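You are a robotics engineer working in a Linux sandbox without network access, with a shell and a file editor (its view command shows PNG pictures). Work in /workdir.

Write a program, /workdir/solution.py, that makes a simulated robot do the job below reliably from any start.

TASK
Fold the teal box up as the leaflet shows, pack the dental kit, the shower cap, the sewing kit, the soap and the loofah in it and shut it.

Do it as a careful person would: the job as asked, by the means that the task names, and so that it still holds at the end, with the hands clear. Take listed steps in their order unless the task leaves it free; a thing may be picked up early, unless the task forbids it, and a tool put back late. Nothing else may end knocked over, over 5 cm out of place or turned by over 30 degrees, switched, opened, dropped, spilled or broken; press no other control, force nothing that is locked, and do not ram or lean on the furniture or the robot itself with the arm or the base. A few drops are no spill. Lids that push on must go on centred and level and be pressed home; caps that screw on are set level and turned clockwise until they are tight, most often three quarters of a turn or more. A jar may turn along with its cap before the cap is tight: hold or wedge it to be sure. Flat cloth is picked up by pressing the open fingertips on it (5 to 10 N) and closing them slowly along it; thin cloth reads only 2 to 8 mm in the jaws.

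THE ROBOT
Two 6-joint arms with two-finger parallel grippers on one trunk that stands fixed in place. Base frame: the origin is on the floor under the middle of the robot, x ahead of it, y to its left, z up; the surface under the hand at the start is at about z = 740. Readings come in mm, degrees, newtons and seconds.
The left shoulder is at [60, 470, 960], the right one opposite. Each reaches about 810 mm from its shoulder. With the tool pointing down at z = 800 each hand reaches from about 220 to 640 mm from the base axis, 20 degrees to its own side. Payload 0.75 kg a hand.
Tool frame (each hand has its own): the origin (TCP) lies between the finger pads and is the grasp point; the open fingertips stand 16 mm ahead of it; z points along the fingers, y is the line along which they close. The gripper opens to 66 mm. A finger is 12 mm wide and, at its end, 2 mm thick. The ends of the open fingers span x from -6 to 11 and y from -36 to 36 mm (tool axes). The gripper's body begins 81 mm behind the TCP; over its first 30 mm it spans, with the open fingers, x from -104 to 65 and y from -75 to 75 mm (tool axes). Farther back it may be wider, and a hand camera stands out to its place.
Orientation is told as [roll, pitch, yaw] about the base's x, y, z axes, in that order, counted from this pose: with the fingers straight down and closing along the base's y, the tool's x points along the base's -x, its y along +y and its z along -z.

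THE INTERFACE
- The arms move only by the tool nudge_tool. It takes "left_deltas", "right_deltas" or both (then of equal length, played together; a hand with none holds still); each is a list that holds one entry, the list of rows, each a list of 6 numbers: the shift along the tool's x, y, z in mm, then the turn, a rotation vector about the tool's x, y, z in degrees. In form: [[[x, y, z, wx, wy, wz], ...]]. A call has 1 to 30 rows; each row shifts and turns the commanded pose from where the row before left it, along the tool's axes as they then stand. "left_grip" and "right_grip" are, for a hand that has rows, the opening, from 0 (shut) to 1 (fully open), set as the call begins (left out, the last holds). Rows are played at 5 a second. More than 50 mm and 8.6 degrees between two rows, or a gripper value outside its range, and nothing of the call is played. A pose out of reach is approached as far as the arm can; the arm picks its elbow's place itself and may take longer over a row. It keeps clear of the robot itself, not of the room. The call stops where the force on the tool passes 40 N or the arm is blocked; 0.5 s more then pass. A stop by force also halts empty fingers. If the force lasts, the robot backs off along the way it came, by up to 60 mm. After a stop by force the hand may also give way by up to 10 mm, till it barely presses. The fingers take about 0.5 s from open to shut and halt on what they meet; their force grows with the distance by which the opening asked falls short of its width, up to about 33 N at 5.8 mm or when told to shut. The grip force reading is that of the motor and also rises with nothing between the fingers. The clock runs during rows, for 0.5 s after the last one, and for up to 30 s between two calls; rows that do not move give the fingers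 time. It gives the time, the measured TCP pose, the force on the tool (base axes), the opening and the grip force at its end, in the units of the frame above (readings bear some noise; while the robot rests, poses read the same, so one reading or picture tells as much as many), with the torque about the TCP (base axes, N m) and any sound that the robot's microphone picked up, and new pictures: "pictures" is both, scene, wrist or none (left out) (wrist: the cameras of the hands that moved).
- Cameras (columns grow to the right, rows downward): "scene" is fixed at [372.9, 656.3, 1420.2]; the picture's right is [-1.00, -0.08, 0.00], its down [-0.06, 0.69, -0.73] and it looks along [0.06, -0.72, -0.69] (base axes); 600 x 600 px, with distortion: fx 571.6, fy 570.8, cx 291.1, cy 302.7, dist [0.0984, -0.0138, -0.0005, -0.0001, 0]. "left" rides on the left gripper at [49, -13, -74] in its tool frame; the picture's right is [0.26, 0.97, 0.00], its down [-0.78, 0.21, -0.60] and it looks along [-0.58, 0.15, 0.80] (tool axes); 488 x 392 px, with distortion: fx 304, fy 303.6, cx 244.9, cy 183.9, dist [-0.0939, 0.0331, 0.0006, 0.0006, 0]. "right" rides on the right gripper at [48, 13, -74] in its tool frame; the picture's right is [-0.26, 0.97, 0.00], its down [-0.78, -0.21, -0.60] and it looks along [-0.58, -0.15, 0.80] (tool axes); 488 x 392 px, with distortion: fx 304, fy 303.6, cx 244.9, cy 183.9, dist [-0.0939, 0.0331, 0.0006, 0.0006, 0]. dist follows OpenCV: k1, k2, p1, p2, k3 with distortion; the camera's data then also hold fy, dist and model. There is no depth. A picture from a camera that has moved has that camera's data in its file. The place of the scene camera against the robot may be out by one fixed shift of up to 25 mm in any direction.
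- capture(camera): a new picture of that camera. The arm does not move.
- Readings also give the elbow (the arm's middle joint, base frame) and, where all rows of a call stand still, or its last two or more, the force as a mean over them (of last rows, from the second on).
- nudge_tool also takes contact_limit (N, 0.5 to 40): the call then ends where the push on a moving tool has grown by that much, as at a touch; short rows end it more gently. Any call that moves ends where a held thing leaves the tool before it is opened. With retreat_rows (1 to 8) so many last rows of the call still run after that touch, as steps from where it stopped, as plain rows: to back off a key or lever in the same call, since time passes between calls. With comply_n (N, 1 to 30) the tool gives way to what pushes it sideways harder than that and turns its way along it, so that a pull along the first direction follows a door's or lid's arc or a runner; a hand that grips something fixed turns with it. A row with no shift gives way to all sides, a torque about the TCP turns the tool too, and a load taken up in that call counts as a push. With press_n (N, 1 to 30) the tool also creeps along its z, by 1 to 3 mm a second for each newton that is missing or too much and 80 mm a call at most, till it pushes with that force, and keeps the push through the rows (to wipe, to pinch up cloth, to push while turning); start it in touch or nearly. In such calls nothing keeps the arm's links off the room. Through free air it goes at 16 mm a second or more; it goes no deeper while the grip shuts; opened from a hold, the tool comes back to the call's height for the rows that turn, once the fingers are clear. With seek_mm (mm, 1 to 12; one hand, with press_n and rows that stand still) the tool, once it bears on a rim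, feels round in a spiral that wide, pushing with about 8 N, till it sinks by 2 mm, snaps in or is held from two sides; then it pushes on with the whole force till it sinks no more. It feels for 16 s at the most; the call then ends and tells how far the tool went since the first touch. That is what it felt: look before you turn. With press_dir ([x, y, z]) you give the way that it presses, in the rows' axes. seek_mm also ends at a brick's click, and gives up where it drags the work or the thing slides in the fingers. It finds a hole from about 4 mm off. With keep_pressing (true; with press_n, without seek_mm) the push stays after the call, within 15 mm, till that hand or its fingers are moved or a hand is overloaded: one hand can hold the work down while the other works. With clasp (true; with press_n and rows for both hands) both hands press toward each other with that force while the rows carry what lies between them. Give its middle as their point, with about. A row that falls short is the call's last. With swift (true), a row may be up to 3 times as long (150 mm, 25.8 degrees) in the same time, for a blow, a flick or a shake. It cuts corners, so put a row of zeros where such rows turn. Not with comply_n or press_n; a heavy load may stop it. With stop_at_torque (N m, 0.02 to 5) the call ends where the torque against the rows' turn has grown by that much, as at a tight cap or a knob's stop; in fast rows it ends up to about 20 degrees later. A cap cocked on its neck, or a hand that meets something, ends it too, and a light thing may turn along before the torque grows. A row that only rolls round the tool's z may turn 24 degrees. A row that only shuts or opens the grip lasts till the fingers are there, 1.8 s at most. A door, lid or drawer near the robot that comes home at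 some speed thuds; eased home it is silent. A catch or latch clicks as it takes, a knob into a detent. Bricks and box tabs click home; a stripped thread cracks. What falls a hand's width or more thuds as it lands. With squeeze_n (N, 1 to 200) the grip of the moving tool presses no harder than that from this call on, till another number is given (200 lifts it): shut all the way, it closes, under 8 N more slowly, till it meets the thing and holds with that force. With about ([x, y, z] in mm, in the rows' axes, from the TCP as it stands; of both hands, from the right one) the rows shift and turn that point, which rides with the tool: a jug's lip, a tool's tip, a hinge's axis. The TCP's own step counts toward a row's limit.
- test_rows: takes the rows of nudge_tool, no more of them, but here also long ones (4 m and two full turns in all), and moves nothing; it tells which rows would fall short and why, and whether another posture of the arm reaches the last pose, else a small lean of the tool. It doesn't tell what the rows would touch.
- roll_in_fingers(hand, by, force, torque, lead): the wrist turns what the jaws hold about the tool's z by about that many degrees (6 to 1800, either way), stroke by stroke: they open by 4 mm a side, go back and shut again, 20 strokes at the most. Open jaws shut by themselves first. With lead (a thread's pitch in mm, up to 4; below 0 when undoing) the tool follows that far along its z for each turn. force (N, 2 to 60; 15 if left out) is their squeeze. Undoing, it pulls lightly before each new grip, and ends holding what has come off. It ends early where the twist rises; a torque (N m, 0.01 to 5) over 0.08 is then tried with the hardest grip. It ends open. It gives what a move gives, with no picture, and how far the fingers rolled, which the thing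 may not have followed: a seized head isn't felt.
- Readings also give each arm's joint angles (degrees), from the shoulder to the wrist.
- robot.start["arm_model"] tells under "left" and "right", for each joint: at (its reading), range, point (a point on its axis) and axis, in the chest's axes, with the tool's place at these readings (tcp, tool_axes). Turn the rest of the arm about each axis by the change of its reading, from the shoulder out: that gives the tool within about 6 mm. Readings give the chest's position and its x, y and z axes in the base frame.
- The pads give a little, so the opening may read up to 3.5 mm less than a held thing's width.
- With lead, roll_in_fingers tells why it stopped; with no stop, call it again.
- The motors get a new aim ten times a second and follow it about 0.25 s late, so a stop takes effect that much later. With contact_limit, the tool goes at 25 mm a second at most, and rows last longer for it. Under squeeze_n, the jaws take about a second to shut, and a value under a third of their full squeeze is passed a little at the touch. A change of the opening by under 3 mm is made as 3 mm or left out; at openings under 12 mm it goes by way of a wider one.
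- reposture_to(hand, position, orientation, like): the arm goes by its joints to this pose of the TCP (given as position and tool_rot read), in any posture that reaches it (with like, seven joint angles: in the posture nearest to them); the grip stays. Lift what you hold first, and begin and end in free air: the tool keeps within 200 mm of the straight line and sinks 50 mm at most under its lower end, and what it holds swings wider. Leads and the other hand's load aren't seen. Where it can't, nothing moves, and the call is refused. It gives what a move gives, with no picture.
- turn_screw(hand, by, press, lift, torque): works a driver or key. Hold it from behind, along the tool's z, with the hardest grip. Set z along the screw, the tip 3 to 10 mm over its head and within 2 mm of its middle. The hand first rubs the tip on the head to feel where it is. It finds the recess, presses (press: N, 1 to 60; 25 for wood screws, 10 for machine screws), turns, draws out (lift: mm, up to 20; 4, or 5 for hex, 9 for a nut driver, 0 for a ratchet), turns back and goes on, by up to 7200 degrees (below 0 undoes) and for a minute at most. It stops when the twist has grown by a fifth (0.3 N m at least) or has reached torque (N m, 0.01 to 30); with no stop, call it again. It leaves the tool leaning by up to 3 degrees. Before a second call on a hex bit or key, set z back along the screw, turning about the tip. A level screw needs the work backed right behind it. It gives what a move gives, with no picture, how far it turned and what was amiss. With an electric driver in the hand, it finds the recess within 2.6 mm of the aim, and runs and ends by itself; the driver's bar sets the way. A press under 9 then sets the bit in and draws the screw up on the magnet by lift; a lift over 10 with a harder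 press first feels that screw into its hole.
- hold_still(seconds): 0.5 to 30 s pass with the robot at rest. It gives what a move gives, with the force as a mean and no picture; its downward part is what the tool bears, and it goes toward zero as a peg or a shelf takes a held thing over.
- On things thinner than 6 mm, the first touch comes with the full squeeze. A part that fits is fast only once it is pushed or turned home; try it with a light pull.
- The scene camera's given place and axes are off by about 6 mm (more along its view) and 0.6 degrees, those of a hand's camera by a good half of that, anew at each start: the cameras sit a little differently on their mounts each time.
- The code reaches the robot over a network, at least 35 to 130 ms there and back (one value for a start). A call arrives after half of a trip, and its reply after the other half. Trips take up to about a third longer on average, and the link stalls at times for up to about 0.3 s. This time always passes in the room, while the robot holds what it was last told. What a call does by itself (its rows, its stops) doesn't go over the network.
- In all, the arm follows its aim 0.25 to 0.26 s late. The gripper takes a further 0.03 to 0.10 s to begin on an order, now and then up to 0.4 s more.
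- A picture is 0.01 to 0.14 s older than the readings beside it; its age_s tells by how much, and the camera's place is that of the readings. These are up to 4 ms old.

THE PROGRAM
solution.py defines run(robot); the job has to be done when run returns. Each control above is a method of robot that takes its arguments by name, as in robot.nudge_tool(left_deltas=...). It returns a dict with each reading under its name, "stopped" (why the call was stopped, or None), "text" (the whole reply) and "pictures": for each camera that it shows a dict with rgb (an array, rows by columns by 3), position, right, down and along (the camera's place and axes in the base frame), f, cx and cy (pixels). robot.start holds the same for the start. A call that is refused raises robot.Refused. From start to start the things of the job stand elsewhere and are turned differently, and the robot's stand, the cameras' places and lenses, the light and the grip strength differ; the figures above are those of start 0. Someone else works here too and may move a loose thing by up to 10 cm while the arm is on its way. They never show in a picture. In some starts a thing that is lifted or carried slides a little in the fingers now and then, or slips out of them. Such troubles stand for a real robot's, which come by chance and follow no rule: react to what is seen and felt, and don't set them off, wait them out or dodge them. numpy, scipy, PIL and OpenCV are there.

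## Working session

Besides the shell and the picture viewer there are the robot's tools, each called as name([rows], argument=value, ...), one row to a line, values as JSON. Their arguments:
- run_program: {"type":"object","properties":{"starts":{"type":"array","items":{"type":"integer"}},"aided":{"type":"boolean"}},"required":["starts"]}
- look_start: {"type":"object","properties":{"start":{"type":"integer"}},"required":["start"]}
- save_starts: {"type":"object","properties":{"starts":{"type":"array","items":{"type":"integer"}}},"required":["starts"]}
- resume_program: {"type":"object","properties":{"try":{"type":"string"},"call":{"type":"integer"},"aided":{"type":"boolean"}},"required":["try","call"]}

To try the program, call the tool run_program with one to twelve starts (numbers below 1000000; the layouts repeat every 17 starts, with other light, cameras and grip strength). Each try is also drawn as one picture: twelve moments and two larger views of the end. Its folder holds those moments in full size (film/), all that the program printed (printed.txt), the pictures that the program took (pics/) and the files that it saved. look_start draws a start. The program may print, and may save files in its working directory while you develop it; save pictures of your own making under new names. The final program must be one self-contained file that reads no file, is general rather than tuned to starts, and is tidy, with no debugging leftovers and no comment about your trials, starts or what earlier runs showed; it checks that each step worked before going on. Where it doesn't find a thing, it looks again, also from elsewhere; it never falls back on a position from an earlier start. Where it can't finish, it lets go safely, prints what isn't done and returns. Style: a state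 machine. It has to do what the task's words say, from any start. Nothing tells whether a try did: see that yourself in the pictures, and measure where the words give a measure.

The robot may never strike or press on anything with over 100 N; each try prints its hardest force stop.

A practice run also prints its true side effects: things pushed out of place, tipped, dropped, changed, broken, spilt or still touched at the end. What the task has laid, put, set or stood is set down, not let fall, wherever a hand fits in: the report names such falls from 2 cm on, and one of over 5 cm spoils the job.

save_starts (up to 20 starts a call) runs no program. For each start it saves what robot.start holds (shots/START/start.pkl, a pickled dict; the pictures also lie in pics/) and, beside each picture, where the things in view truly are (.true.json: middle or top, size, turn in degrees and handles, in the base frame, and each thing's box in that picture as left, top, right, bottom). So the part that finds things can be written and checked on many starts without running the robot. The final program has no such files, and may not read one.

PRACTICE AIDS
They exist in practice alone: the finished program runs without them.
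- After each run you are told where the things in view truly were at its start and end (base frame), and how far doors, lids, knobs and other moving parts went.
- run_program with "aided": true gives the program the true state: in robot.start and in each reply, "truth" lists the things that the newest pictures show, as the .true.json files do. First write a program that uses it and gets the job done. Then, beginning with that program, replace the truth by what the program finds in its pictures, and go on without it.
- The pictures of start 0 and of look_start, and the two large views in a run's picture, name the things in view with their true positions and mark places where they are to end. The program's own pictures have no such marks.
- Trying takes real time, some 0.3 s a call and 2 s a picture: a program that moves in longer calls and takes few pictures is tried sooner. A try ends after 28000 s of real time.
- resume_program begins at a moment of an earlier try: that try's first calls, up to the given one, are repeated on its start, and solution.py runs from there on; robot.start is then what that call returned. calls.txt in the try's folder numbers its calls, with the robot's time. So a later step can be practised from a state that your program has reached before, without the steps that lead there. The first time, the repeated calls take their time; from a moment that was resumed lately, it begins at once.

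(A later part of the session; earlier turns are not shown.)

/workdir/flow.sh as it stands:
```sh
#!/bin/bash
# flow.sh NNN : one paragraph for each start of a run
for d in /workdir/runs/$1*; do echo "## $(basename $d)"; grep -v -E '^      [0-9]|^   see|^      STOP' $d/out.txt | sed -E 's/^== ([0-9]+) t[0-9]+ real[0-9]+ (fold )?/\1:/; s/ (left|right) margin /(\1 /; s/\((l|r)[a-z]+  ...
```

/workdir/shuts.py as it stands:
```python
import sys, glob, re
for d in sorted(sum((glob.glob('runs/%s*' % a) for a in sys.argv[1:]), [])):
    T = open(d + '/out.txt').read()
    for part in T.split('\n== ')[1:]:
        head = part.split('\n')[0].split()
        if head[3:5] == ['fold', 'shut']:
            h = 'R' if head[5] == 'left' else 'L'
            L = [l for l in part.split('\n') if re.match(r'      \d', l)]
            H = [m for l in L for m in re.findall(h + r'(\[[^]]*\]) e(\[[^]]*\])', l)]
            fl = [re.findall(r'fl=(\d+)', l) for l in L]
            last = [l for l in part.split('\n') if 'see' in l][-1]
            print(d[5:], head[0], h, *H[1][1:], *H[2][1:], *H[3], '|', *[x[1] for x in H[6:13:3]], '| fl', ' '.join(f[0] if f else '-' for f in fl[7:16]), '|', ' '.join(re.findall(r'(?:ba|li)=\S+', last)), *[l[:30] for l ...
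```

run_program(starts=[37,39,40,44,46,50,43,17], aided=true)

```text
start 37: the program ran to its end; ended at 1116 s after 687 calls; force stops 1, the hardest at 40 N; side effects: none; picture: runs/083_start37/film.png
truly, at the start (base frame, mm): teal box middle [317.0, 129.0, 741.0], turned 52.0 degrees; dental kit middle [612.0, -200.0, 758.0], turned -136.0 degrees; teal box inside top [316.0, 130.0, 743.0], turned 52.0 degrees; shower cap middle [589.0, -108.0, 758.0], turned -136.0 degrees; sewing kit middle [520.0, -175.0, 756.0], turned -136.0 degrees; soap middle [527.0, -45.0, 757.0], turned -136.0 degrees; loofah middle [459.0, -112.0, 759.0], turned -136.0 degrees; teal box left side middle [239.0, 28.0, 741.0], turned to 0.0 degrees (shut 90.0, open 0.0); teal box back wall middle [228.0, 198.0, 741.0], turned to -0.0 degrees (shut 90.0, open 0.0); teal box left front ear middle [328.0, -41.0, 741.0], turned to -0.0 degrees (shut 90.0, open 0.0); teal box front wall middle [406.0, 60.0, 741.0], turned to -0.0 degrees (shut 90.0, open 0.0); teal box wall top middle [429.0, 42.0, 741.0], turned to -0.0 degrees (shut 90.0, open 0.0); teal box right side middle [395.0, 229.0, 741.0], turned to 0.0 degrees (shut 90.0, open 0.0); teal box inner wall middle [451.0, 25.0, 741.0], turned to -0.0 degrees (shut 90.0, open 0.0); teal box right back ear middle [307.0, 298.0, 741.0], turned to 0.0 degrees (shut 90.0, open 0.0); teal box lid middle [144.0, 263.0, 741.0], turned to 0.0 degrees (shut 90.0, open 0.0)
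truly, at the end (base frame, mm): welcome box leaflet middle [608.0, 360.0, 873.0], turned -41.0 degrees; sundries board middle [548.0, -134.0, 744.0], turned -136.0 degrees
truly, parts that move: teal box left side turns from 90 (shut) to 0 (open) degrees: 0 at the start, 0 to 160.8 on the way, 89.9 at the end; teal box back wall turns from 90 (shut) to 0 (open) degrees: -0 at the start, -0.9 to 90.3 on the way, 87.7 at the end; teal box left front ear turns from 90 (shut) to 0 (open) degrees: -0 at the start, -77.8 to 154.6 on the way, 89.6 at the end; teal box front wall turns from 90 (shut) to 0 (open) degrees: -0 at the start, -0.5 to 90.6 on the way, 89.5 at the end; teal box wall top turns from 90 (shut) to 0 (open) degrees: -0 at the start, -0.2 to 126.1 on the way, 94 at the end; teal box right side turns from 90 (shut) to 0 (open) degrees: 0 at the start, 0 to 161.5 on the way, 89.9 at the end; teal box inner wall turns from 90 (shut) to 0 (open) degrees: -0 at the start, -0 to 130 on the way, 85.2 at the end; teal box right back ear turns from 90 (shut) to 0 (open) degrees: 0 at the start, -78.9 to 162.4 on the way, 90.2 at the end

start 39: the program ran to its end; ended at 1151 s after 666 calls; force stops 2, the hardest at 43 N; side effects: sundries board was pushed out of place; picture: runs/083_start39/film.png
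truly, at the start (base frame, mm): teal box middle [270.0, 149.0, 741.0], turned 43.0 degrees; dental kit middle [604.0, -156.0, 758.0], turned -137.0 degrees; teal box inside top [268.0, 150.0, 743.0], turned 43.0 degrees; shower cap middle [584.0, -64.0, 758.0], turned -137.0 degrees; sewing kit middle [513.0, -129.0, 756.0], turned -137.0 degrees; soap middle [524.0, 1.0, 757.0], turned -137.0 degrees; loofah middle [453.0, -64.0, 759.0], turned -137.0 degrees; teal box right front ear middle [439.0, 152.0, 741.0], turned to -0.0 degrees (shut 90.0, open 0.0); teal box front wall middle [345.0, 66.0, 741.0], turned to -0.0 degrees (shut 90.0, open 0.0); teal box right side middle [363.0, 235.0, 741.0], turned to 0.0 degrees (shut 90.0, open 0.0); teal box wall top middle [365.0, 45.0, 741.0], turned to -0.0 degrees (shut 90.0, open 0.0); teal box inner wall middle [384.0, 24.0, 741.0], turned to -0.0 degrees (shut 90.0, open 0.0); teal box right back ear middle [288.0, 317.0, 741.0], turned to 0.0 degrees (shut 90.0, open 0.0); teal box left front ear middle [252.0, -20.0, 741.0], turned to -0.0 degrees (shut 90.0, open 0.0); teal box back wall middle [194.0, 232.0, 741.0], turned to -0.0 degrees (shut 90.0, open 0.0); sundries board middle [542.0, -89.0, 744.0], turned -137.0 degrees
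truly, at the end (base frame, mm): teal box middle [309.0, 77.0, 741.0], turned 179.0 degrees; dental kit middle [677.0, -262.0, 758.0], turned -137.0 degrees; teal box inside top [309.0, 75.0, 743.0], turned 179.0 degrees; shower cap middle [656.0, -169.0, 758.0], turned -137.0 degrees; sewing kit middle [586.0, -235.0, 756.0], turned -137.0 degrees; soap middle [596.0, -105.0, 757.0], turned -137.0 degrees; loofah middle [526.0, -171.0, 759.0], turned -137.0 degrees; welcome box leaflet middle [546.0, 454.0, 873.0], turned -40.0 degrees; teal box wall top middle [310.0, 161.0, 792.0], turned to 92.1 degrees (shut 90.0, open 0.0); teal box front wall middle [310.0, 164.0, 767.0], turned to 89.5 degrees (shut 90.0, open 0.0); teal box inner wall middle [310.0, 157.0, 767.0], turned to 87.1 degrees (shut 90.0, open 0.0); teal box left side middle [410.0, 75.0, 767.0], turned to 90.0 degrees (shut 90.0, open 0.0); teal box lid flap middle [304.0, -191.0, 875.0], turned to 59.1 degrees (shut 90.0, open 0.0); teal box left back ear middle [380.0, -8.0, 767.0], turned to 87.8 degrees (shut 90.0, open 0.0); teal box right side middle [207.0, 79.0, 767.0], turned to 90.1 degrees (shut 90.0, open 0.0); teal box left lid wing middle [399.0, -116.0, 830.0], turned to 97.9 degrees (shut 90.0, open 0.0)
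truly, parts that move: teal box right front ear turns from 90 (shut) to 0 (open) degrees: -0 at the start, -77.7 to 159.2 on the way, 89.6 at the end; teal box front wall turns from 90 (shut) to 0 (open) degrees: -0 at the start, -0 to 90.6 on the way, 89.5 at the end; teal box right side turns from 90 (shut) to 0 (open) degrees: 0 at the start, 0 to 161 on the way, 90.1 at the end; teal box wall top turns from 90 (shut) to 0 (open) degrees: -0 at the start, -0 to 119.2 on the way, 92.1 at the end; teal box inner wall turns from 90 (shut) to 0 (open) degrees: -0 at the start, -0 to 110.1 on the way, 87.1 at the end; teal box right back ear turns from 90 (shut) to 0 (open) degrees: 0 at the start, -77.7 to 161.2 on the way, 88.8 at the end; teal box left front ear turns from 90 (shut) to 0 (open) degrees: -0 at the start, -77.8 to 159.3 on the way, 89.6 at the end; teal box back wall turns from 90 (shut) to 0 (open) degrees: -0 at the start, -2.2 to 91.2 on the way, 32.6 at the end

start 40: the program ran to its end; ended at 1104 s after 688 calls; force stops 1, the hardest at 40 N; side effects: none; picture: runs/083_start40/film.png
truly, at the start (base frame, mm): teal box middle [290.0, 231.0, 741.0], turned 44.0 degrees; dental kit middle [444.0, -115.0, 758.0], turned 142.0 degrees; teal box inside top [288.0, 232.0, 743.0], turned 44.0 degrees; shower cap middle [532.0, -80.0, 758.0], turned 142.0 degrees; sewing kit middle [457.0, -21.0, 756.0], turned 142.0 degrees; soap middle [587.0, -11.0, 757.0], turned 142.0 degrees; loofah middle [511.0, 49.0, 759.0], turned 142.0 degrees; teal box right side middle [381.0, 319.0, 741.0], turned to 0.0 degrees (shut 90.0, open 0.0); teal box right front ear middle [459.0, 238.0, 741.0], turned to -0.0 degrees (shut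 90.0, open 0.0); teal box front wall middle [368.0, 150.0, 741.0], turned to -0.0 degrees (shut 90.0, open 0.0); teal box wall top middle [388.0, 129.0, 741.0], turned to -0.0 degrees (shut 90.0, open 0.0); teal box right back ear middle [303.0, 399.0, 741.0], turned to 0.0 degrees (shut 90.0, open 0.0); teal box inner wall middle [408.0, 109.0, 741.0], turned to -0.0 degrees (shut 90.0, open 0.0); welcome box leaflet middle [571.0, 509.0, 873.0], turned -47.0 degrees; teal box left front ear middle [277.0, 62.0, 741.0], turned to -0.0 degrees (shut 90.0, open 0.0); teal box back wall middle [211.0, 311.0, 741.0], turned to -0.0 degrees (shut 90.0, open 0.0)
truly, at the end (base frame, mm): welcome box leaflet middle [571.0, 509.0, 873.0], turned -47.0 degrees; teal box back wall middle [369.0, 199.0, 767.0], turned to 87.7 degrees (shut 90.0, open 0.0); teal box left lid wing middle [247.0, 166.0, 769.0], turned to 97.2 degrees (shut 90.0, open 0.0); teal box lid middle [333.0, 127.0, 789.0], turned to 94.6 degrees (shut 90.0, open 0.0); teal box left side middle [239.0, 165.0, 767.0], turned to 89.8 degrees (shut 90.0, open 0.0)
truly, parts that move: teal box right side turns from 90 (shut) to 0 (open) degrees: 0 at the start, 0 to 160.9 on the way, 89.9 at the end; teal box right front ear turns from 90 (shut) to 0 (open) degrees: -0 at the start, -77 to 157.9 on the way, 89.6 at the end; teal box front wall turns from 90 (shut) to 0 (open) degrees: -0 at the start, -2.8 to 90.5 on the way, 89.5 at the end; teal box wall top turns from 90 (shut) to 0 (open) degrees: -0 at the start, -0.3 to 118.3 on the way, 95 at the end; teal box right back ear turns from 90 (shut) to 0 (open) degrees: 0 at the start, -77 to 156.2 on the way, 90 at the end; teal box inner wall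 turns from 90 (shut) to 0 (open) degrees: -0 at the start, -0 to 103.3 on the way, 84.2 at the end; teal box left front ear turns from 90 (shut) to 0 (open) degrees: -0 at the start, -77.9 to 159.6 on the way, 89.6 at the end; teal box back wall turns from 90 (shut) to 0 (open) degrees: -0 at the start, -1.1 to 91.4 on the way, 87.7 at the end

start 44: the program ran to its end; ended at 1262 s after 745 calls; force stops 1, the hardest at 45 N; side effects: none; picture: runs/083_start44/film.png
truly, at the start (base frame, mm): teal box middle [301.0, 294.0, 741.0], turned 48.0 degrees; dental kit middle [532.0, 27.0, 758.0], turned 31.0 degrees; teal box inside top [300.0, 295.0, 743.0], turned 48.0 degrees; shower cap middle [532.0, -68.0, 758.0], turned 31.0 degrees; sewing kit middle [615.0, -19.0, 756.0], turned 31.0 degrees; soap middle [577.0, -144.0, 757.0], turned 31.0 degrees; loofah middle [659.0, -95.0, 759.0], turned 31.0 degrees; teal box front wall middle [385.0, 219.0, 741.0], turned to -0.0 degrees (shut 90.0, open 0.0); teal box wall top middle [407.0, 200.0, 741.0], turned to -0.0 degrees (shut 90.0, open 0.0); teal box inner wall middle [428.0, 181.0, 741.0], turned to -0.0 degrees (shut 90.0, open 0.0); teal box left front ear middle [301.0, 124.0, 741.0], turned to -0.0 degrees (shut 90.0, open 0.0); teal box left side middle [217.0, 199.0, 741.0], turned to 0.0 degrees (shut 90.0, open 0.0); teal box right front ear middle [470.0, 314.0, 741.0], turned to -0.0 degrees (shut 90.0, open 0.0); teal box right side middle [386.0, 389.0, 741.0], turned to 0.0 degrees (shut 90.0, open 0.0); teal box back wall middle [217.0, 368.0, 741.0], turned to -0.0 degrees (shut 90.0, open 0.0); teal box right back ear middle [302.0, 463.0, 741.0], turned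 to 0.0 degrees (shut 90.0, open 0.0)
truly, at the end (base frame, mm): teal box middle [358.0, 148.0, 741.0], turned -48.0 degrees; welcome box leaflet middle [701.0, 473.0, 873.0], turned -29.0 degrees; teal box left lid wing middle [297.0, 220.0, 779.0], turned to 97.1 degrees (shut 90.0, open 0.0); teal box back wall middle [423.0, 208.0, 767.0], turned to 87.2 degrees (shut 90.0, open 0.0); teal box left side middle [290.0, 224.0, 767.0], turned to 89.8 degrees (shut 90.0, open 0.0); teal box lid middle [364.0, 154.0, 799.0], turned to 88.4 degrees (shut 90.0, open 0.0); teal box lid flap middle [303.0, 98.0, 784.0], turned to 90.1 degrees (shut 90.0, open 0.0); teal box wall top middle [297.0, 92.0, 792.0], turned to 94.8 degrees (shut 90.0, open 0.0); teal box inner wall middle [299.0, 95.0, 767.0], turned to 84.3 degrees (shut 90.0, open 0.0); teal box right lid wing middle [424.0, 80.0, 779.0], turned to 95.9 degrees (shut 90.0, open 0.0)
truly, parts that move: teal box front wall turns from 90 (shut) to 0 (open) degrees: -0 at the start, -0 to 90.6 on the way, 89.5 at the end; teal box wall top turns from 90 (shut) to 0 (open) degrees: -0 at the start, -0 to 118.7 on the way, 94.8 at the end; teal box inner wall turns from 90 (shut) to 0 (open) degrees: -0 at the start, -0 to 109.5 on the way, 84.3 at the end; teal box left front ear turns from 90 (shut) to 0 (open) degrees: -0 at the start, -26.5 to 160.3 on the way, 89.6 at the end; teal box left side turns from 90 (shut) to 0 (open) degrees: 0 at the start, 0 to 152.3 on the way, 89.8 at the end; teal box right front ear turns from 90 (shut) to 0 (open) degrees: -0 at the start, -28.9 to 161.9 on the way, 89.6 at the end; teal box right side turns from 90 (shut) to 0 (open) degrees: 0 at the start, 0 to 149.6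 on the way, 89.8 at the end; teal box back wall turns from 90 (shut) to 0 (open) degrees: -0 at the start, -2.9 to 91.3 on the way, 87.2 at the end

start 46: the program ran to its end; ended at 1088 s after 655 calls; force stops 1, the hardest at 45 N; side effects: sundries board was pushed out of place; picture: runs/083_start46/film.png
truly, at the start (base frame, mm): teal box middle [296.0, 210.0, 741.0], turned 80.0 degrees; dental kit middle [514.0, -6.0, 758.0], turned 133.0 degrees; teal box inside top [294.0, 211.0, 743.0], turned 80.0 degrees; shower cap middle [607.0, 14.0, 758.0], turned 133.0 degrees; sewing kit middle [541.0, 85.0, 756.0], turned 133.0 degrees; soap middle [671.0, 75.0, 757.0], turned 133.0 degrees; loofah middle [606.0, 145.0, 759.0], turned 133.0 degrees; teal box right side middle [318.0, 336.0, 741.0], turned to 0.0 degrees (shut 90.0, open 0.0); teal box right front ear middle [429.0, 316.0, 741.0], turned to -0.0 degrees (shut 90.0, open 0.0); teal box left front ear middle [385.0, 66.0, 741.0], turned to -0.0 degrees (shut 90.0, open 0.0); teal box front wall middle [407.0, 191.0, 741.0], turned to -0.0 degrees (shut 90.0, open 0.0); teal box left side middle [274.0, 85.0, 741.0], turned to 0.0 degrees (shut 90.0, open 0.0); teal box wall top middle [435.0, 186.0, 741.0], turned to -0.0 degrees (shut 90.0, open 0.0); teal box right back ear middle [208.0, 355.0, 741.0], turned to 0.0 degrees (shut 90.0, open 0.0); teal box inner wall middle [463.0, 181.0, 741.0], turned to -0.0 degrees (shut 90.0, open 0.0); teal box back wall middle [185.0, 230.0, 741.0], turned to -0.0 degrees (shut 90.0, open 0.0)
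truly, at the end (base frame, mm): teal box middle [330.0, 248.0, 741.0], turned 176.0 degrees; dental kit middle [326.0, 190.0, 753.0], turned -4.0 degrees; teal box inside top [330.0, 247.0, 743.0], turned 176.0 degrees; shower cap middle [287.0, 241.0, 753.0], turned -3.0 degrees; sewing kit middle [371.0, 245.0, 751.0], turned 177.0 degrees; soap middle [739.0, -26.0, 757.0], turned 127.0 degrees; loofah middle [681.0, 50.0, 759.0], turned 127.0 degrees; teal box left lid wing middle [412.0, 51.0, 830.0], turned to 98.2 degrees (shut 90.0, open 0.0); teal box lid flap middle [313.0, -19.0, 876.0], turned to 60.4 degrees (shut 90.0, open 0.0); teal box lid middle [318.0, 50.0, 812.0], turned to -0.9 degrees (shut 90.0, open 0.0); teal box left back ear middle [397.0, 161.0, 767.0], turned to 89.6 degrees (shut 90.0, open 0.0); teal box right lid wing middle [224.0, 63.0, 830.0], turned to 97.7 degrees (shut 90.0, open 0.0); teal box back wall middle [323.0, 140.0, 755.0], turned to 32.5 degrees (shut 90.0, open 0.0); teal box left side middle [431.0, 242.0, 767.0], turned to 90.0 degrees (shut 90.0, open 0.0); sundries board middle [648.0, -35.0, 744.0], turned 127.0 degrees; teal box right back ear middle [252.0, 169.0, 767.0], turned to 88.2 degrees (shut 90.0, open 0.0)
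truly, parts that move: teal box right side turns from 90 (shut) to 0 (open) degrees: 0 at the start, 0 to 161.8 on the way, 90 at the end; teal box right front ear turns from 90 (shut) to 0 (open) degrees: -0 at the start, -78.9 to 161 on the way, 89.6 at the end; teal box left front ear turns from 90 (shut) to 0 (open) degrees: -0 at the start, -76.5 to 162.4 on the way, 89.6 at the end; teal box front wall turns from 90 (shut) to 0 (open) degrees: -0 at the start, -0 to 90.5 on the way, 89.4 at the end; teal box left side turns from 90 (shut) to 0 (open) degrees: 0 at the start, 0 to 160.5 on the way, 90 at the end; teal box wall top turns from 90 (shut) to 0 (open) degrees: -0 at the start, -0 to 117.2 on the way, 90.8 at the end; teal box right back ear turns from 90 (shut) to 0 (open) degrees: 0 at the start, -78.9 to 156.9 on the way, 88.2 at the end; teal box inner wall turns from 90 (shut) to 0 (open) degrees: -0 at the start, -0 to 108.6 on the way, 88.4 at the end

start 50: the program ran to its end; ended at 1125 s after 659 calls; force stops 1, the hardest at 48 N; side effects: none; picture: runs/083_start50/film.png
truly, at the start (base frame, mm): teal box middle [304.0, 206.0, 741.0], turned 80.0 degrees; dental kit middle [636.0, -20.0, 758.0], turned -68.0 degrees; teal box inside top [303.0, 206.0, 743.0], turned 80.0 degrees; shower cap middle [542.0, -7.0, 758.0], turned -68.0 degrees; sewing kit middle [579.0, -96.0, 756.0], turned -68.0 degrees; soap middle [461.0, -41.0, 757.0], turned -68.0 degrees; loofah middle [497.0, -130.0, 759.0], turned -68.0 degrees; teal box left front ear middle [393.0, 61.0, 741.0], turned to -0.0 degrees (shut 90.0, open 0.0); teal box front wall middle [415.0, 186.0, 741.0], turned to -0.0 degrees (shut 90.0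, open 0.0); teal box left side middle [282.0, 80.0, 741.0], turned to 0.0 degrees (shut 90.0, open 0.0); teal box wall top middle [443.0, 181.0, 741.0], turned to -0.0 degrees (shut 90.0, open 0.0); teal box right side middle [327.0, 331.0, 741.0], turned to 0.0 degrees (shut 90.0, open 0.0); teal box right front ear middle [437.0, 311.0, 741.0], turned to -0.0 degrees (shut 90.0, open 0.0); sundries board middle [551.0, -56.0, 744.0], turned -68.0 degrees; teal box inner wall middle [471.0, 176.0, 741.0], turned to -0.0 degrees (shut 90.0, open 0.0); welcome box leaflet middle [449.0, 533.0, 873.0], turned -41.0 degrees
truly, at the end (base frame, mm): welcome box leaflet middle [449.0, 533.0, 873.0], turned -41.0 degrees; teal box back wall middle [390.0, 200.0, 767.0], turned to 87.6 degrees (shut 90.0, open 0.0); teal box left lid wing middle [264.0, 182.0, 772.0], turned to 96.7 degrees (shut 90.0, open 0.0); teal box left side middle [256.0, 183.0, 767.0], turned to 89.8 degrees (shut 90.0, open 0.0); teal box lid middle [345.0, 132.0, 791.0], turned to 93.2 degrees (shut 90.0, open 0.0)
truly, parts that move: teal box left front ear turns from 90 (shut) to 0 (open) degrees: -0 at the start, -78.1 to 159.8 on the way, 89.6 at the end; teal box front wall turns from 90 (shut) to 0 (open) degrees: -0 at the start, -0 to 90.5 on the way, 89.5 at the end; teal box left side turns from 90 (shut) to 0 (open) degrees: 0 at the start, 0 to 160.9 on the way, 89.8 at the end; teal box wall top turns from 90 (shut) to 0 (open) degrees: -0 at the start, -0 to 128.2 on the way, 95 at the end; teal box right side turns from 90 (shut) to 0 (open) degrees: 0 at the start, 0 to 161.3 on the way, 89.8 at the end; teal box right front ear turns from 90 (shut) to 0 (open) degrees: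 -0 at the start, -78.6 to 160.6 on the way, 89.6 at the end; teal box inner wall turns from 90 (shut) to 0 (open) degrees: -0 at the start, -0 to 103.7 on the way, 84.2 at the end; teal box back wall turns from 90 (shut) to 0 (open) degrees: -0 at the start, -2.4 to 91.2 on the way, 87.6 at the end

start 43: the program ran to its end; ended at 1351 s after 799 calls; force stops 5, the hardest at 46 N; side effects: none; picture: runs/083_start43/film.png
truly, at the start (base frame, mm): teal box middle [312.0, 274.0, 741.0], turned 55.0 degrees; dental kit middle [627.0, 41.0, 758.0], turned -68.0 degrees; teal box inside top [311.0, 275.0, 743.0], turned 55.0 degrees; shower cap middle [533.0, 54.0, 758.0], turned -68.0 degrees; sewing kit middle [569.0, -35.0, 756.0], turned -68.0 degrees; soap middle [451.0, 21.0, 757.0], turned -68.0 degrees; loofah middle [487.0, -68.0, 759.0], turned -68.0 degrees; teal box front wall middle [404.0, 209.0, 741.0], turned to -0.0 degrees (shut 90.0, open 0.0); teal box wall top middle [427.0, 193.0, 741.0], turned to -0.0 degrees (shut 90.0, open 0.0); teal box left front ear middle [330.0, 106.0, 741.0], turned to -0.0 degrees (shut 90.0, open 0.0); teal box inner wall middle [450.0, 176.0, 741.0], turned to -0.0 degrees (shut 90.0, open 0.0); teal box left side middle [239.0, 171.0, 741.0], turned to 0.0 degrees (shut 90.0, open 0.0); sundries board middle [542.0, 6.0, 744.0], turned -68.0 degrees; teal box right front ear middle [478.0, 313.0, 741.0], turned to -0.0 degrees (shut 90.0, open 0.0); teal box right side middle [386.0, 378.0, 741.0], turned to 0.0 degrees (shut 90.0, open 0.0); teal box back wall middle [221.0, 339.0, 741.0], turned to -0.0 degrees (shut 90.0, open 0.0)
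truly, at the end (base frame, mm): teal box middle [319.0, 142.0, 742.0], turned 6.0 degrees; teal box inside top [318.0, 143.0, 743.0], turned 6.0 degrees; welcome box leaflet middle [617.0, 402.0, 873.0], turned -38.0 degrees; teal box right back ear middle [383.0, 232.0, 767.0], turned to 89.5 degrees (shut 90.0, open 0.0); teal box back wall middle [310.0, 229.0, 767.0], turned to 87.6 degrees (shut 90.0, open 0.0); teal box right lid wing middle [413.0, 155.0, 771.0], turned to 96.3 degrees (shut 90.0, open 0.0); teal box lid middle [318.0, 149.0, 791.0], turned to 93.3 degrees (shut 90.0, open 0.0); teal box right side middle [420.0, 151.0, 767.0], turned to 89.8 degrees (shut 90.0, open 0.0)
truly, parts that move: teal box front wall turns from 90 (shut) to 0 (open) degrees: -0 at the start, -0 to 90.5 on the way, 89.5 at the end; teal box wall top turns from 90 (shut) to 0 (open) degrees: -0 at the start, -0 to 119.6 on the way, 94.8 at the end; teal box left front ear turns from 90 (shut) to 0 (open) degrees: -0 at the start, -39.6 to 159.6 on the way, 89.6 at the end; teal box inner wall turns from 90 (shut) to 0 (open) degrees: -0 at the start, -0 to 109.8 on the way, 84.3 at the end; teal box left side turns from 90 (shut) to 0 (open) degrees: 0 at the start, 0 to 160.8 on the way, 89.8 at the end; teal box right front ear turns from 90 (shut) to 0 (open) degrees: -0 at the start, -24.7 to 159.2 on the way, 89.6 at the end; teal box right side turns from 90 (shut) to 0 (open) degrees: 0 at the start, 0 to 146.3 on the way, 89.8 at the end; teal box back wall turns from 90 (shut) to 0 (open) degrees: -0 at the start, -1.3 to 91.4 on the way, 87.6 at the end

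start 17: the program ran to its end; ended at 1006 s after 598 calls; force stops 0; side effects: none; picture: runs/083_start17/film.png
truly, at the start (base frame, mm): teal box middle [330.0, 3.0, 741.0], turned -4.0 degrees; dental kit middle [268.0, -315.0, 758.0], turned 85.0 degrees; teal box inside top [330.0, 5.0, 743.0], turned -4.0 degrees; shower cap middle [346.0, -369.0, 758.0], turned 85.0 degrees; sewing kit middle [353.0, -274.0, 756.0], turned 85.0 degrees; soap middle [433.0, -376.0, 757.0], turned 85.0 degrees; loofah middle [441.0, -281.0, 759.0], turned 85.0 degrees; teal box front wall middle [322.0, -109.0, 741.0], turned to -0.0 degrees (shut 90.0, open 0.0); teal box wall top middle [320.0, -138.0, 741.0], turned to -0.0 degrees (shut 90.0, open 0.0); teal box left front ear middle [195.0, -100.0, 741.0], turned to -0.0 degrees (shut 90.0, open 0.0); teal box left side middle [203.0, 12.0, 741.0], turned to 0.0 degrees (shut 90.0, open 0.0); teal box inner wall middle [318.0, -166.0, 741.0], turned to -0.0 degrees (shut 90.0, open 0.0); teal box back wall middle [338.0, 115.0, 741.0], turned to -0.0 degrees (shut 90.0, open 0.0); teal box right front ear middle [449.0, -119.0, 741.0], turned to -0.0 degrees (shut 90.0, open 0.0); teal box right side middle [457.0, -6.0, 741.0], turned to 0.0 degrees (shut 90.0, open 0.0); teal box left back ear middle [212.0, 123.0, 741.0], turned to 0.0 degrees (shut 90.0, open 0.0)
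truly, at the end (base frame, mm): teal box middle [319.0, -15.0, 742.0], turned -162.0 degrees; teal box inside top [320.0, -16.0, 743.0], turned -162.0 degrees; sundries board middle [359.0, -322.0, 744.0], turned 85.0 degrees; teal box back wall middle [346.0, -98.0, 767.0], turned to 87.7 degrees (shut 90.0, open 0.0)
truly, parts that move: teal box front wall turns from 90 (shut) to 0 (open) degrees: -0 at the start, -0 to 90.6 on the way, 89.5 at the end; teal box wall top turns from 90 (shut) to 0 (open) degrees: -0 at the start, -0 to 122.3 on the way, 94.9 at the end; teal box left front ear turns from 90 (shut) to 0 (open) degrees: -0 at the start, -77.7 to 163.7 on the way, 89.6 at the end; teal box left side turns from 90 (shut) to 0 (open) degrees: 0 at the start, 0 to 160.8 on the way, 90 at the end; teal box inner wall turns from 90 (shut) to 0 (open) degrees: -0 at the start, -0 to 108.6 on the way, 84.8 at the end; teal box back wall turns from 90 (shut) to 0 (open) degrees: -0 at the start, -2.8 to 91.2 on the way, 87.7 at the end; teal box right front ear turns from 90 (shut) to 0 (open) degrees: -0 at the start, -76.1 to 161 on the way, 89.6 at the end; teal box right side turns from 90 (shut) to 0 (open) degrees: 0 at the start, 0 to 160.3 on the way, 89.8 at the end
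```

```bash
cd /workdir; ./flow.sh 083; cat dream.txt; python3 shuts.py 083
```

```text
## 083_start17
0:survey 22:right(r17) 54:mv 69:left(l28) 101:rfe(l28) 126:lfe(l28) 151:rbe(l21) 178:lbe(l27) 203:front(l28) 238:inner(l26) 272:tabs(l28) 287:back(l28) 316:lwing(r18) 348:flap(r28) 380:mv 392:rwing(l28) 424:set_out 436:pack 458:pack 481:pack 504:pack 527:pack 550:inspect 554:mv 566:shut(r15) 597:finish The box is folded, packed and shut. == end 598 t1006 real1590 ['back', 'dental kit', 'flap', 'front', 'inner', 'inspection', 'left', 'lbe', 'lfe', 'lwing', 'loofah', 'right', 'rbe', 'rfe', 'rwing' 
## 083_start37
0:survey 24:right(l28) 58:mv 70:mv 82:left(r28) 113:rfe(l28) 138:mv 150:lfe(r20) 174:rbe(l28) 199:mv 211:lbe(l28) 237:mv 249:front(r28) 285:inner(r25) 323:inner(r28) 364:tabs(l28) 379:back(r20) 407:mv 419:rwing(l28) 451:lwing(r16) 484:flap(l26) 515:set_out 527:pack 550:pack 556:pack 579:pack 604:pack 626:pack 649:inspect 654:shut(l15) 686:finish The box is folded, packed and shut. == end 687 t1116 real1768 ['back', 'dental kit', 'flap', 'front', 'inner', 'inspection', 'left', 'lbe', 'lfe', 'lwing', 'loofah', 'right', 'rbe', 'rfe', 'rwing' 
## 083_start39
0:survey 23:right(l28) 57:mv 69:left(r19) 101:mv 114:rfe(l24) 139:mv 139:make_room 158:mv 173:lfe(l28) 198:rbe(l27) 225:lbe(l28) 251:front(l28) 285:inner(l28) 322:inner(l28) 359:tabs(l28) 375:back(l28) 403:mv 415:rwing(l28) 448:lwing(r28) 482:flap(r17) 513:set_out Trouble: stopped in row 30 (left hand): F 43 N 526:review 536:set_out the box seems moved Trouble: the box has moved 543:review 552:set_out Trouble: the wall is not between the jaws 561:review 569:set_out Trouble: the wall is not between the jaws 578:review 587:set_out Trouble: the wall is not between the jaws 596:review 606:set_out Trouble: the wall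 is not between the jaws 615:review 624:set_out the box seems moved Trouble: the box has moved 631:review 639:set_out Trouble: the wall is not between the jaws 648:review 657:set_out Trouble: the wall is not between the jaws == end 666 t1151 real1879 ['back', 'flap', 'front', 'inner', 'left', 'lbe', 'lfe', 'lwing', 'right', 'rbe', 'rfe', 'rwing', 'tabs'] 
## 083_start40
0:survey 24:right(l28) 59:mv 59:make_room 77:mv 89:left(r28) 120:rfe(l20) 145:lfe(l19) 172:rbe(l15) 197:mv 209:lbe(r28) 234:front(l28) 267:inner(l28) 306:tabs(l28) 322:mv 334:back(l28) 363:lwing(r18) 397:mv 409:rwing(l28) 441:flap(r26) 471:set_out 487:put_board_back 507:pack 529:pack 554:pack 577:pack 599:pack 606:pack 628:pack 650:inspect 655:shut(l16) 687:finish The box is folded, packed and shut. == end 688 t1104 real1729 ['back', 'dental kit', 'flap', 'front', 'inner', 'inspection', 'left', 'lbe', 'lfe', 'lwing', 'loofah', 'right', 'rbe', 'rfe', 'rwing' 
## 083_start43
0:survey 24:right(l15) 58:right(l16) 86:mv 86:make_room 120:mv 134:left(l28) 167:rfe(l28) 191:lfe(l28) 217:lbe(l13) 244:mv 256:rbe(l28) 281:front(l28) 315:inner(l28) 355:tabs(l28) 370:mv 383:back(l27) 411:mv 423:rwing(l28) 456:lwing(r19) 490:mv 502:flap(l27) 535:set_out 547:put_board_back 606:pack 628:pack 649:pack 672:pack 696:pack 717:pack 739:inspect 745:shut(l15) shut: out of reach 777:shut(l21) shut: out of reach 798:finish The box is folded, packed and shut. == end 799 t1351 real1965 ['back', 'dental kit', 'flap', 'front', 'inner', 'inspection', 'left', 'lbe', 'lfe', 'lwing', 'loofah', 'right', 'rbe', 'rfe', 'rwing' 
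## 083_start44
0:survey 23:right(l22) 54:right(l27) 81:mv 94:left(l27) 127:left(l26) 154:rfe(l28) 178:lfe(l28) 202:rbe(l17) 227:lbe(l26) 251:mv 263:front(l28) 296:inner(l28) 334:tabs(l28) 351:mv 364:back(r28) 392:mv 404:rwing(l28) 436:lwing(r22) 469:mv 482:flap(r27) 512:set_out 527:pack 550:pack 572:pack 593:pack 615:pack 640:pack 640:set_out 654:pack 675:pack 697:inspect 701:mv 714:shut(l15) 744:finish The box is folded, packed and shut. == end 745 t1262 real1946 ['back', 'dental kit', 'flap', 'front', 'inner', 'inspection', 'left', 'lbe', 'lfe', 'lwing', 'loofah', 'right', 'rbe', 'rfe', 'rwing' 
## 083_start46
0:survey 27:mv 40:right(l17) 75:mv 75:make_room 93:mv 106:left(l28) 138:rfe(l28) 163:lfe(l28) 187:rbe(l19) 213:lbe(l28) 239:front(l28) 274:inner(l28) 309:tabs(l28) 324:back(l28) 352:lwing(r20) 386:mv 398:rwing(r28) 431:flap(r28) 462:set_out 474:put_board_back 483:pack 504:pack 525:pack 532:pack 554:pack 577:pack 598:pack 598:dislodge 598:put_board_back 607:pack 607:dislodge 607:put_board_back 615:pack 615:dislodge 615:put_board_back 623:pack 623:dislodge 623:put_board_back 631:pack 631:dislodge 631:put_board_back 639:pack 639:dislodge 639:put_board_back 647:pack 647:dislodge 647:put_board_back Trouble: moving the board keeps failing GAVE UP == end 655 t1088 real1728 ['back', 'dental kit', 'flap', 'front', 'inner', 'left', 'lbe', 'lfe', 'lwing', 'right', 'rbe', 'rfe', 'rwing', 'sewing kit', 'shower  
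## 083_start50
0:survey 21:right(l28) 55:mv 68:left(r28) 100:rfe(l27) 126:lfe(l14) 150:mv 163:rbe(l28) 187:lbe(l16) 213:mv 225:front(l27) 258:inner(l17) 293:tabs(l28) 309:mv 322:back(r28) 350:mv 362:rwing(l28) 394:lwing(r19) 427:flap(l28) 459:set_out 472:pack 492:pack 513:pack 538:pack 562:pack 586:pack 610:inspect 615:mv 628:shut(l15) 658:finish The box is folded, packed and shut. == end 659 t1124 real1651 ['back', 'dental kit', 'flap', 'front', 'inner', 'inspection', 'left', 'lbe', 'lfe', 'lwing', 'loofah', 'right', 'rbe', 'rfe', 'rwing' 
3 r:L28 l> ->[365 177 76  0] l:R28 l> ->[365 177 70  0] rfe:L22 ->[365 177 70  0] board[ 61 -104] push:r15 left1 l> ->[413 65 40  0] lfe:R28 rbe:L28 lbe:L28 l> ->[349 33 34  0] f:R28 i:R28 t:R28 b:R28 rw:L25 r> ->[ 557 -111  34  36] lw:R28 f:L28 l> =>[317 33  4] board[-60 103] push:r15 left1 de:r24 sh:r24 so:l36 se:r0 lo:r0 s:L16 | DONE sim 800 calls 435 pics 187 cpu 317 low 10
25 r:L28 l> ->[351 190 80  0] l:R28 ->[351 190 80  0] board[ 70 -98] push:r30 left1 l> ->[399 110 152  0] rfe:L28 lfe:L20 rbe:L22 l> ->[351 46 158  0] lbe:R28 f:L28 i:L28 t:L28 l> ->[399 222 170  0] b:L28 l> ->[623 126 98 36] rw:L28 lw:R28 f:R22 l> =>[303 62  2] board[-69 97] push:r30 left1 de:l48~ de:l0 se:r24 sh:r24 so:r12 lo:r0 s:L16 | DONE sim 832 calls 448 pics 194 cpu 378 low 12
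5 r:L28 l> ->[350 197 79  0] l:R22 ->[350 197 79  0] board[ 67 -100] push:r30 left1 l> ->[398 117 157  0] rfe:L28 lfe:L28 rbe:L25 l> ->[382 21 145  0] lbe:R28 f:L28 i:L28 t:L28 l> ->[366 213 181  0] b:L28 l> ->[638 149 115 36] rw:L28 lw:R24 f:R28 l> LOW5 =>[318 69 283] board[-66 99] push:r15 left10 de:r24 lo:r0 sh:r36 se:r0 l> =>[334 85 307] so:r36~ so:r12 s:L15 | DONE sim 826 calls 451 pics 199 cpu 297 low 5
6 r:L28 ->[290 231 44  0] board[ 73 -95] push:r30 left1 l> ->[370 183 164  0] l:L28 rfe:L28 lfe:L28 lbe:L28 l> ->[434 119 128  0] rbe:L26 f:L28 i:L28 t:L28 l> ->[434 215 158  0] b:L28 l> ->[594 199 110 36] rw:L28 lw:R26 f:R26 l> =>[290 103 278] board[-73 94] push:r30 left1 de:r24 se:r24 so:r36~ so:r36~ so:r36~ so:r36~ so:r36~ so:r36~ so:r36~ so:r36~ so:r36~ so:r36~ TROUBLE(packing the soap keeps failing) | FAIL sim 875 calls 487 pics 215 cpu 333 low 17
9 r:L13 ->[312 274 55  0] board[ 78 -92] push:l30 left0 l> ->[360 178 163  0] l:L28 rfe:L28 lfe:L28 l> ->[424 194 55  0] rbe:L28 lbe:L28 l> ->[424 98 133  0] f:L28 i:L28 t:L28 l> ->[376 66 25  0] b:R28 l> ->[584 194 103 36] rw:L28 lw:R26 l> ->[504  2 43 36] f:L28 l> =>[392 162 25] board[-77 91] push:r42 left0 se:l48 lo:l36 sh:l24 de:l38~ de:l24 so:l12 s:L15 | DONE sim 885 calls 457 pics 199 cpu 251 low 13
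10 r:L23 l> ->[413 246 144  0] l:L24 rfe:L28 lfe:L28 rbe:L28 lbe:L25 l> ->[317 102 174  0] f:L28 i:L28 t:L28 l> ->[349 86 24  0] b:R28 l> ->[541 214 102 36] rw:L28 lw:R28 l> ->[605 278 126 36] f:R28 l> =>[333 102 -18] lo:r36 sh:r12 se:r48 so:r12 l> =>[ 301 134 -180] de:r36~ de:r24 l> ->[381 150 -60  0] s:L15 | DONE sim 828 calls 436 pics 192 cpu 210 low 13
12 drag:l0 ->[312 242 80  0] r:L24 ->[312 242 80  0] board[ 51 -109] push:l30 left0 l> ->[360 162 170  0] l:L28 rfe:L28 lfe:L28 lbe:L28 l> ->[424 146 134  0] rbe:L26 f:L28 i:L28 t:L28 l> ->[376 258 170  0] b:L28 l> ->[328 322 200 36] rw:R28 lw:L27 f:R28 l> =>[312 258 182] board[-51 108] push:r42 left0 de:l24 so:l48 sh:l48 lo:l24~ lo:l0 se:l12~ se:l0 l> ->[360 210 308  0] s:L15 | DONE sim 864 calls 465 pics 204 cpu 383 low 13
16 r:L28 l> ->[352 190 80  0] l:R28 l> ->[384 190 86  0] rfe:L18 lfe:L18 l> ->[464 158 104  0] rbe:L28 lbe:L12 l> ->[368 158 146  0] f:L28 i:L28 t:L28 l> ->[304 286 176  0] b:L27 lw:L25 l> ->[576 222 116 36] rw:L28 f:R28 l> =>[336 94  8] de:l38~ de:l0 se:r24 sh:r36 lo:r0 so:r12 l> ->[336 126 -28  0] s:L15 | DONE sim 843 calls 442 pics 192 cpu 383 low 13
20 r:L28 l> ->[365 177 76  0] l:R28 l> ->[365 177 70  0] rfe:L23 ->[365 177 70  0] board[ 61 -104] push:r15 left1 l> ->[413 65 46  0] lfe:R28 rbe:L28 lbe:L28 l> ->[349 65 22  0] f:R28 i:R28 t:R28 b:R28 l> ->[541 -63 34 36] rw:L28 lw:R24 f:L28 l> =>[317 33  4] board[-60 103] push:r15 left1 de:r24 sh:r24 so:l36 se:r0 lo:r0 s:L16 | DONE sim 785 calls 429 pics 187 cpu 312 low 17
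22 r:L28 l> ->[350 197 79  0] l:R22 ->[350 197 79  0] board[ 67 -100] push:r30 left1 l> ->[398 117 157  0] rfe:L28 lfe:L28 rbe:L24 l> ->[334 37 163  0] lbe:R28 f:L28 i:L17 t:L28 l> ->[366 213 181  0] b:L28 l> ->[638 149 115 36] rw:L28 lw:R24 f:R28 l> LOW5 =>[318 69 283] board[-66 99] push:r15 left10 de:r24 lo:r0 sh:r36 se:r0 l> =>[334 85 307] so:r36~ so:r12 s:L15 | DONE sim 860 calls 455 pics 199 cpu 383 low 5
23 r:L26 ->[290 231 44  0] board[ 73 -95] push:r30 left1 l> ->[370 215 176  0] l:L28 rfe:L28 lfe:L28 rbe:L27 lbe:L28 f:L15 i:L15 t:L28 b:L28 l> ->[594 215 116 36] rw:L28 lw:R28 f:R28 l> =>[290 103 278] board[-73 94] push:r30 left1 de:r24 so:r36 se:r24 sh:r12 l> =>[338 151 308] lo:l12~ lo:l12 s:L15 | DONE sim 823 calls 436 pics 184 cpu 252 low 15
26 r:L13 ->[312 274 55  0] board[ 85 -84] push:r30 left0 l> ->[360 162 169  0] l:L28 rfe:L28 lfe:L28 lbe:L16 l> ->[424 130 157  0] rbe:L28 f:L27 i:L28 t:L28 l> ->[360 82 25  0] b:R28 l> ->[568 210 109 36] rw:L28 lw:R24 l> ->[520  2 49 36] f:L28 l> =>[392 162 25] board[-85 84] push:r42 left10 se:l48 lo:l36 sh:l24 de:l38~ de:l24 so:l12 s:L15 | DONE sim 886 calls 455 pics 194 cpu 254 low 9
27 r:L23 l> ->[397 246 144  0] l:L28 rfe:L28 lfe:L28 rbe:L18 lbe:L16 l> ->[381 150 144  0] f:L28 i:L28 t:L28 l> ->[349 86 24  0] b:R27 LOW7 l> ->[525 198 114 36] rw:L28 lw:R18 l> ->[589 262 120 36] f:R24 l> =>[333 102 -18] sh:r12 so:r12 se:r48~ se:r12 lo:r48~ lo:r24 l> =>[ 301 134 -180] de:r36~ de:r24 l> ->[381 150 -60  0] s:L15 | DONE sim 863 calls 466 pics 206 cpu 206 low 7
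29 drag:l0 ->[312 242 80  0] r:L23 ->[312 242 80  0] board[ 51 -109] push:l30 left0 l> ->[376 178 164  0] l:L25 rfe:L28 lfe:L28 rbe:L15 LOW6 LOW6 lbe:L28 f:L28 i:L28 t:L28 l> ->[376 258 164  0] b:L28 l> ->[552 242 116 36] rw:L28 lw:R28 f:R17 l> =>[440 242 32] board[-51 108] push:r42 left0 de:l24 so:l48 sh:l48 lo:l24~ lo:l24 se:l12~ se:l12 s:L15 | DONE sim 825 calls 449 pics 194 cpu 161 low 6
33 r:L28 l> ->[352 190 80  0] l:R28 l> ->[384 190 86  0] rfe:L19 lfe:L19 l> ->[448 158 104  0] rbe:L28 lbe:L12 l> ->[368 158 146  0] f:L28 i:L28 t:L28 l> ->[304 286 176  0] b:L27 lw:L28 l> ->[576 222 116 36] rw:L28 f:R28 l> =>[336 94  8] de:l38~ de:l0 se:r24 sh:r36 lo:r0 so:r12 l> ->[336 126 -28  0] s:L15 | DONE sim 857 calls 445 pics 192 cpu 156 low 10
0 drag:l0 ->[330 115 -4  0] r:L28 l> ->[378 179 170  0] l:L28 rfe:L28 lfe:L28 rbe:L23 lbe:L28 f:L28 i:L28 t:L28 b:L28 lw:R28 f:R25 l> ->[474 259 164 36] rw:L28 l> =>[314 115 176] de:r0 sh:r12 se:r24 so:r24 lo:r36 l> ->[314 -61 176  0] s:R15 | DONE sim 753 calls 404 pics 168 cpu 152 low 15
1 drag:l0 ->[301 19 -27  0] r:R28 l> ->[429 211 -15  0] l:L21 rfe:L19 lfe:L28 rbe:L25 lbe:L28 l> ->[333 35  3  0] f:R28 i:R28 t:R28 b:R28 l> ->[525 35 81 36] rw:L28 lw:R28 l> ->[413 -77  9 36] f:L28 r> =>[381 -77  9] de:r0 sh:r0 se:r0 so:r0 lo:r0 l> ->[397 67 -21  0] s:L15 | DONE sim 778 calls 419 pics 178 cpu 182 low 18
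2 r:L28 ->[274 194 43  0] board[ -2 -100] push:l30 left0 l> ->[370 162 73  0] l:R28 rfe:L23 lbe:L13 l> ->[322 114 31  0] lfe:R28 rbe:L28 f:R28 i:R28 t:L28 l> ->[338 18 13  0] b:R28 rw:L13 f:L13 l> ->[546 130 91 36] lw:R28 l> =>[322 34 -17] board[ 2 100] push:r0 left0 de:l36~ de:l24 se:r24 sh:r12 so:r0 lo:r0 s:L15 | DONE sim 771 calls 432 pics 189 cpu 141 low 13
083_start17 566 L [0 -2 1] [1 0 0] [-46 -77 54] [0 1 -4] | [1 0 -4] [2 1 -4] [1 1 -4] | fl 68 86 114 113 112 111 100 100 100 | ba=84/88 li=95/94
083_start37 654 R [2 -2 1] [-1 4 3] [16 -80 64] [1 -1 5] | [2 2 2] [2 2 2] [2 2 2] | fl 60 60 70 88 112 112 110 108 105 | ba=86/88 li=94/95
083_start40 655 R [0 0 2] [0 1 3] [47 -77 62] [2 1 4] | [2 -3 3] [2 -3 3] [2 -3 3] | fl 60 70 88 117 116 114 114 92 92 | ba=99/88 li=82/95
083_start43 745 R [-1 1 0] [2 -1 1] [-15 -78 59] [0 1 1] | [1 2 -4] [1 2 -4] [1 2 -4] | fl 58 58 69 84 113 114 113 112 108 | ba=91/87 li=82/85 shut: out of reach
083_start43 777 R [3 0 2] [-2 1 1] [-18 -79 53] [-3 0 -5] | [0 3 -5] [-7 1 11] | fl 86 86 86 86 86 86 | ba=91/88 li=88/93 shut: out of reach
083_start44 714 R [3 1 2] [-3 -1 1] [43 -79 57] [-2 0 -1] | [0 2 -2] [0 1 -2] [0 1 -2] | fl 69 80 107 109 109 109 93 91 91 | ba=96/87 li=79/88
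083_start50 628 R [-2 -1 0] [2 0 0] [48 -77 58] [3 1 -1] | [1 -3 -1] [1 -3 -1] [1 -3 -1] | fl 69 86 111 115 115 115 93 92 92 | ba=96/88 li=96/93
```

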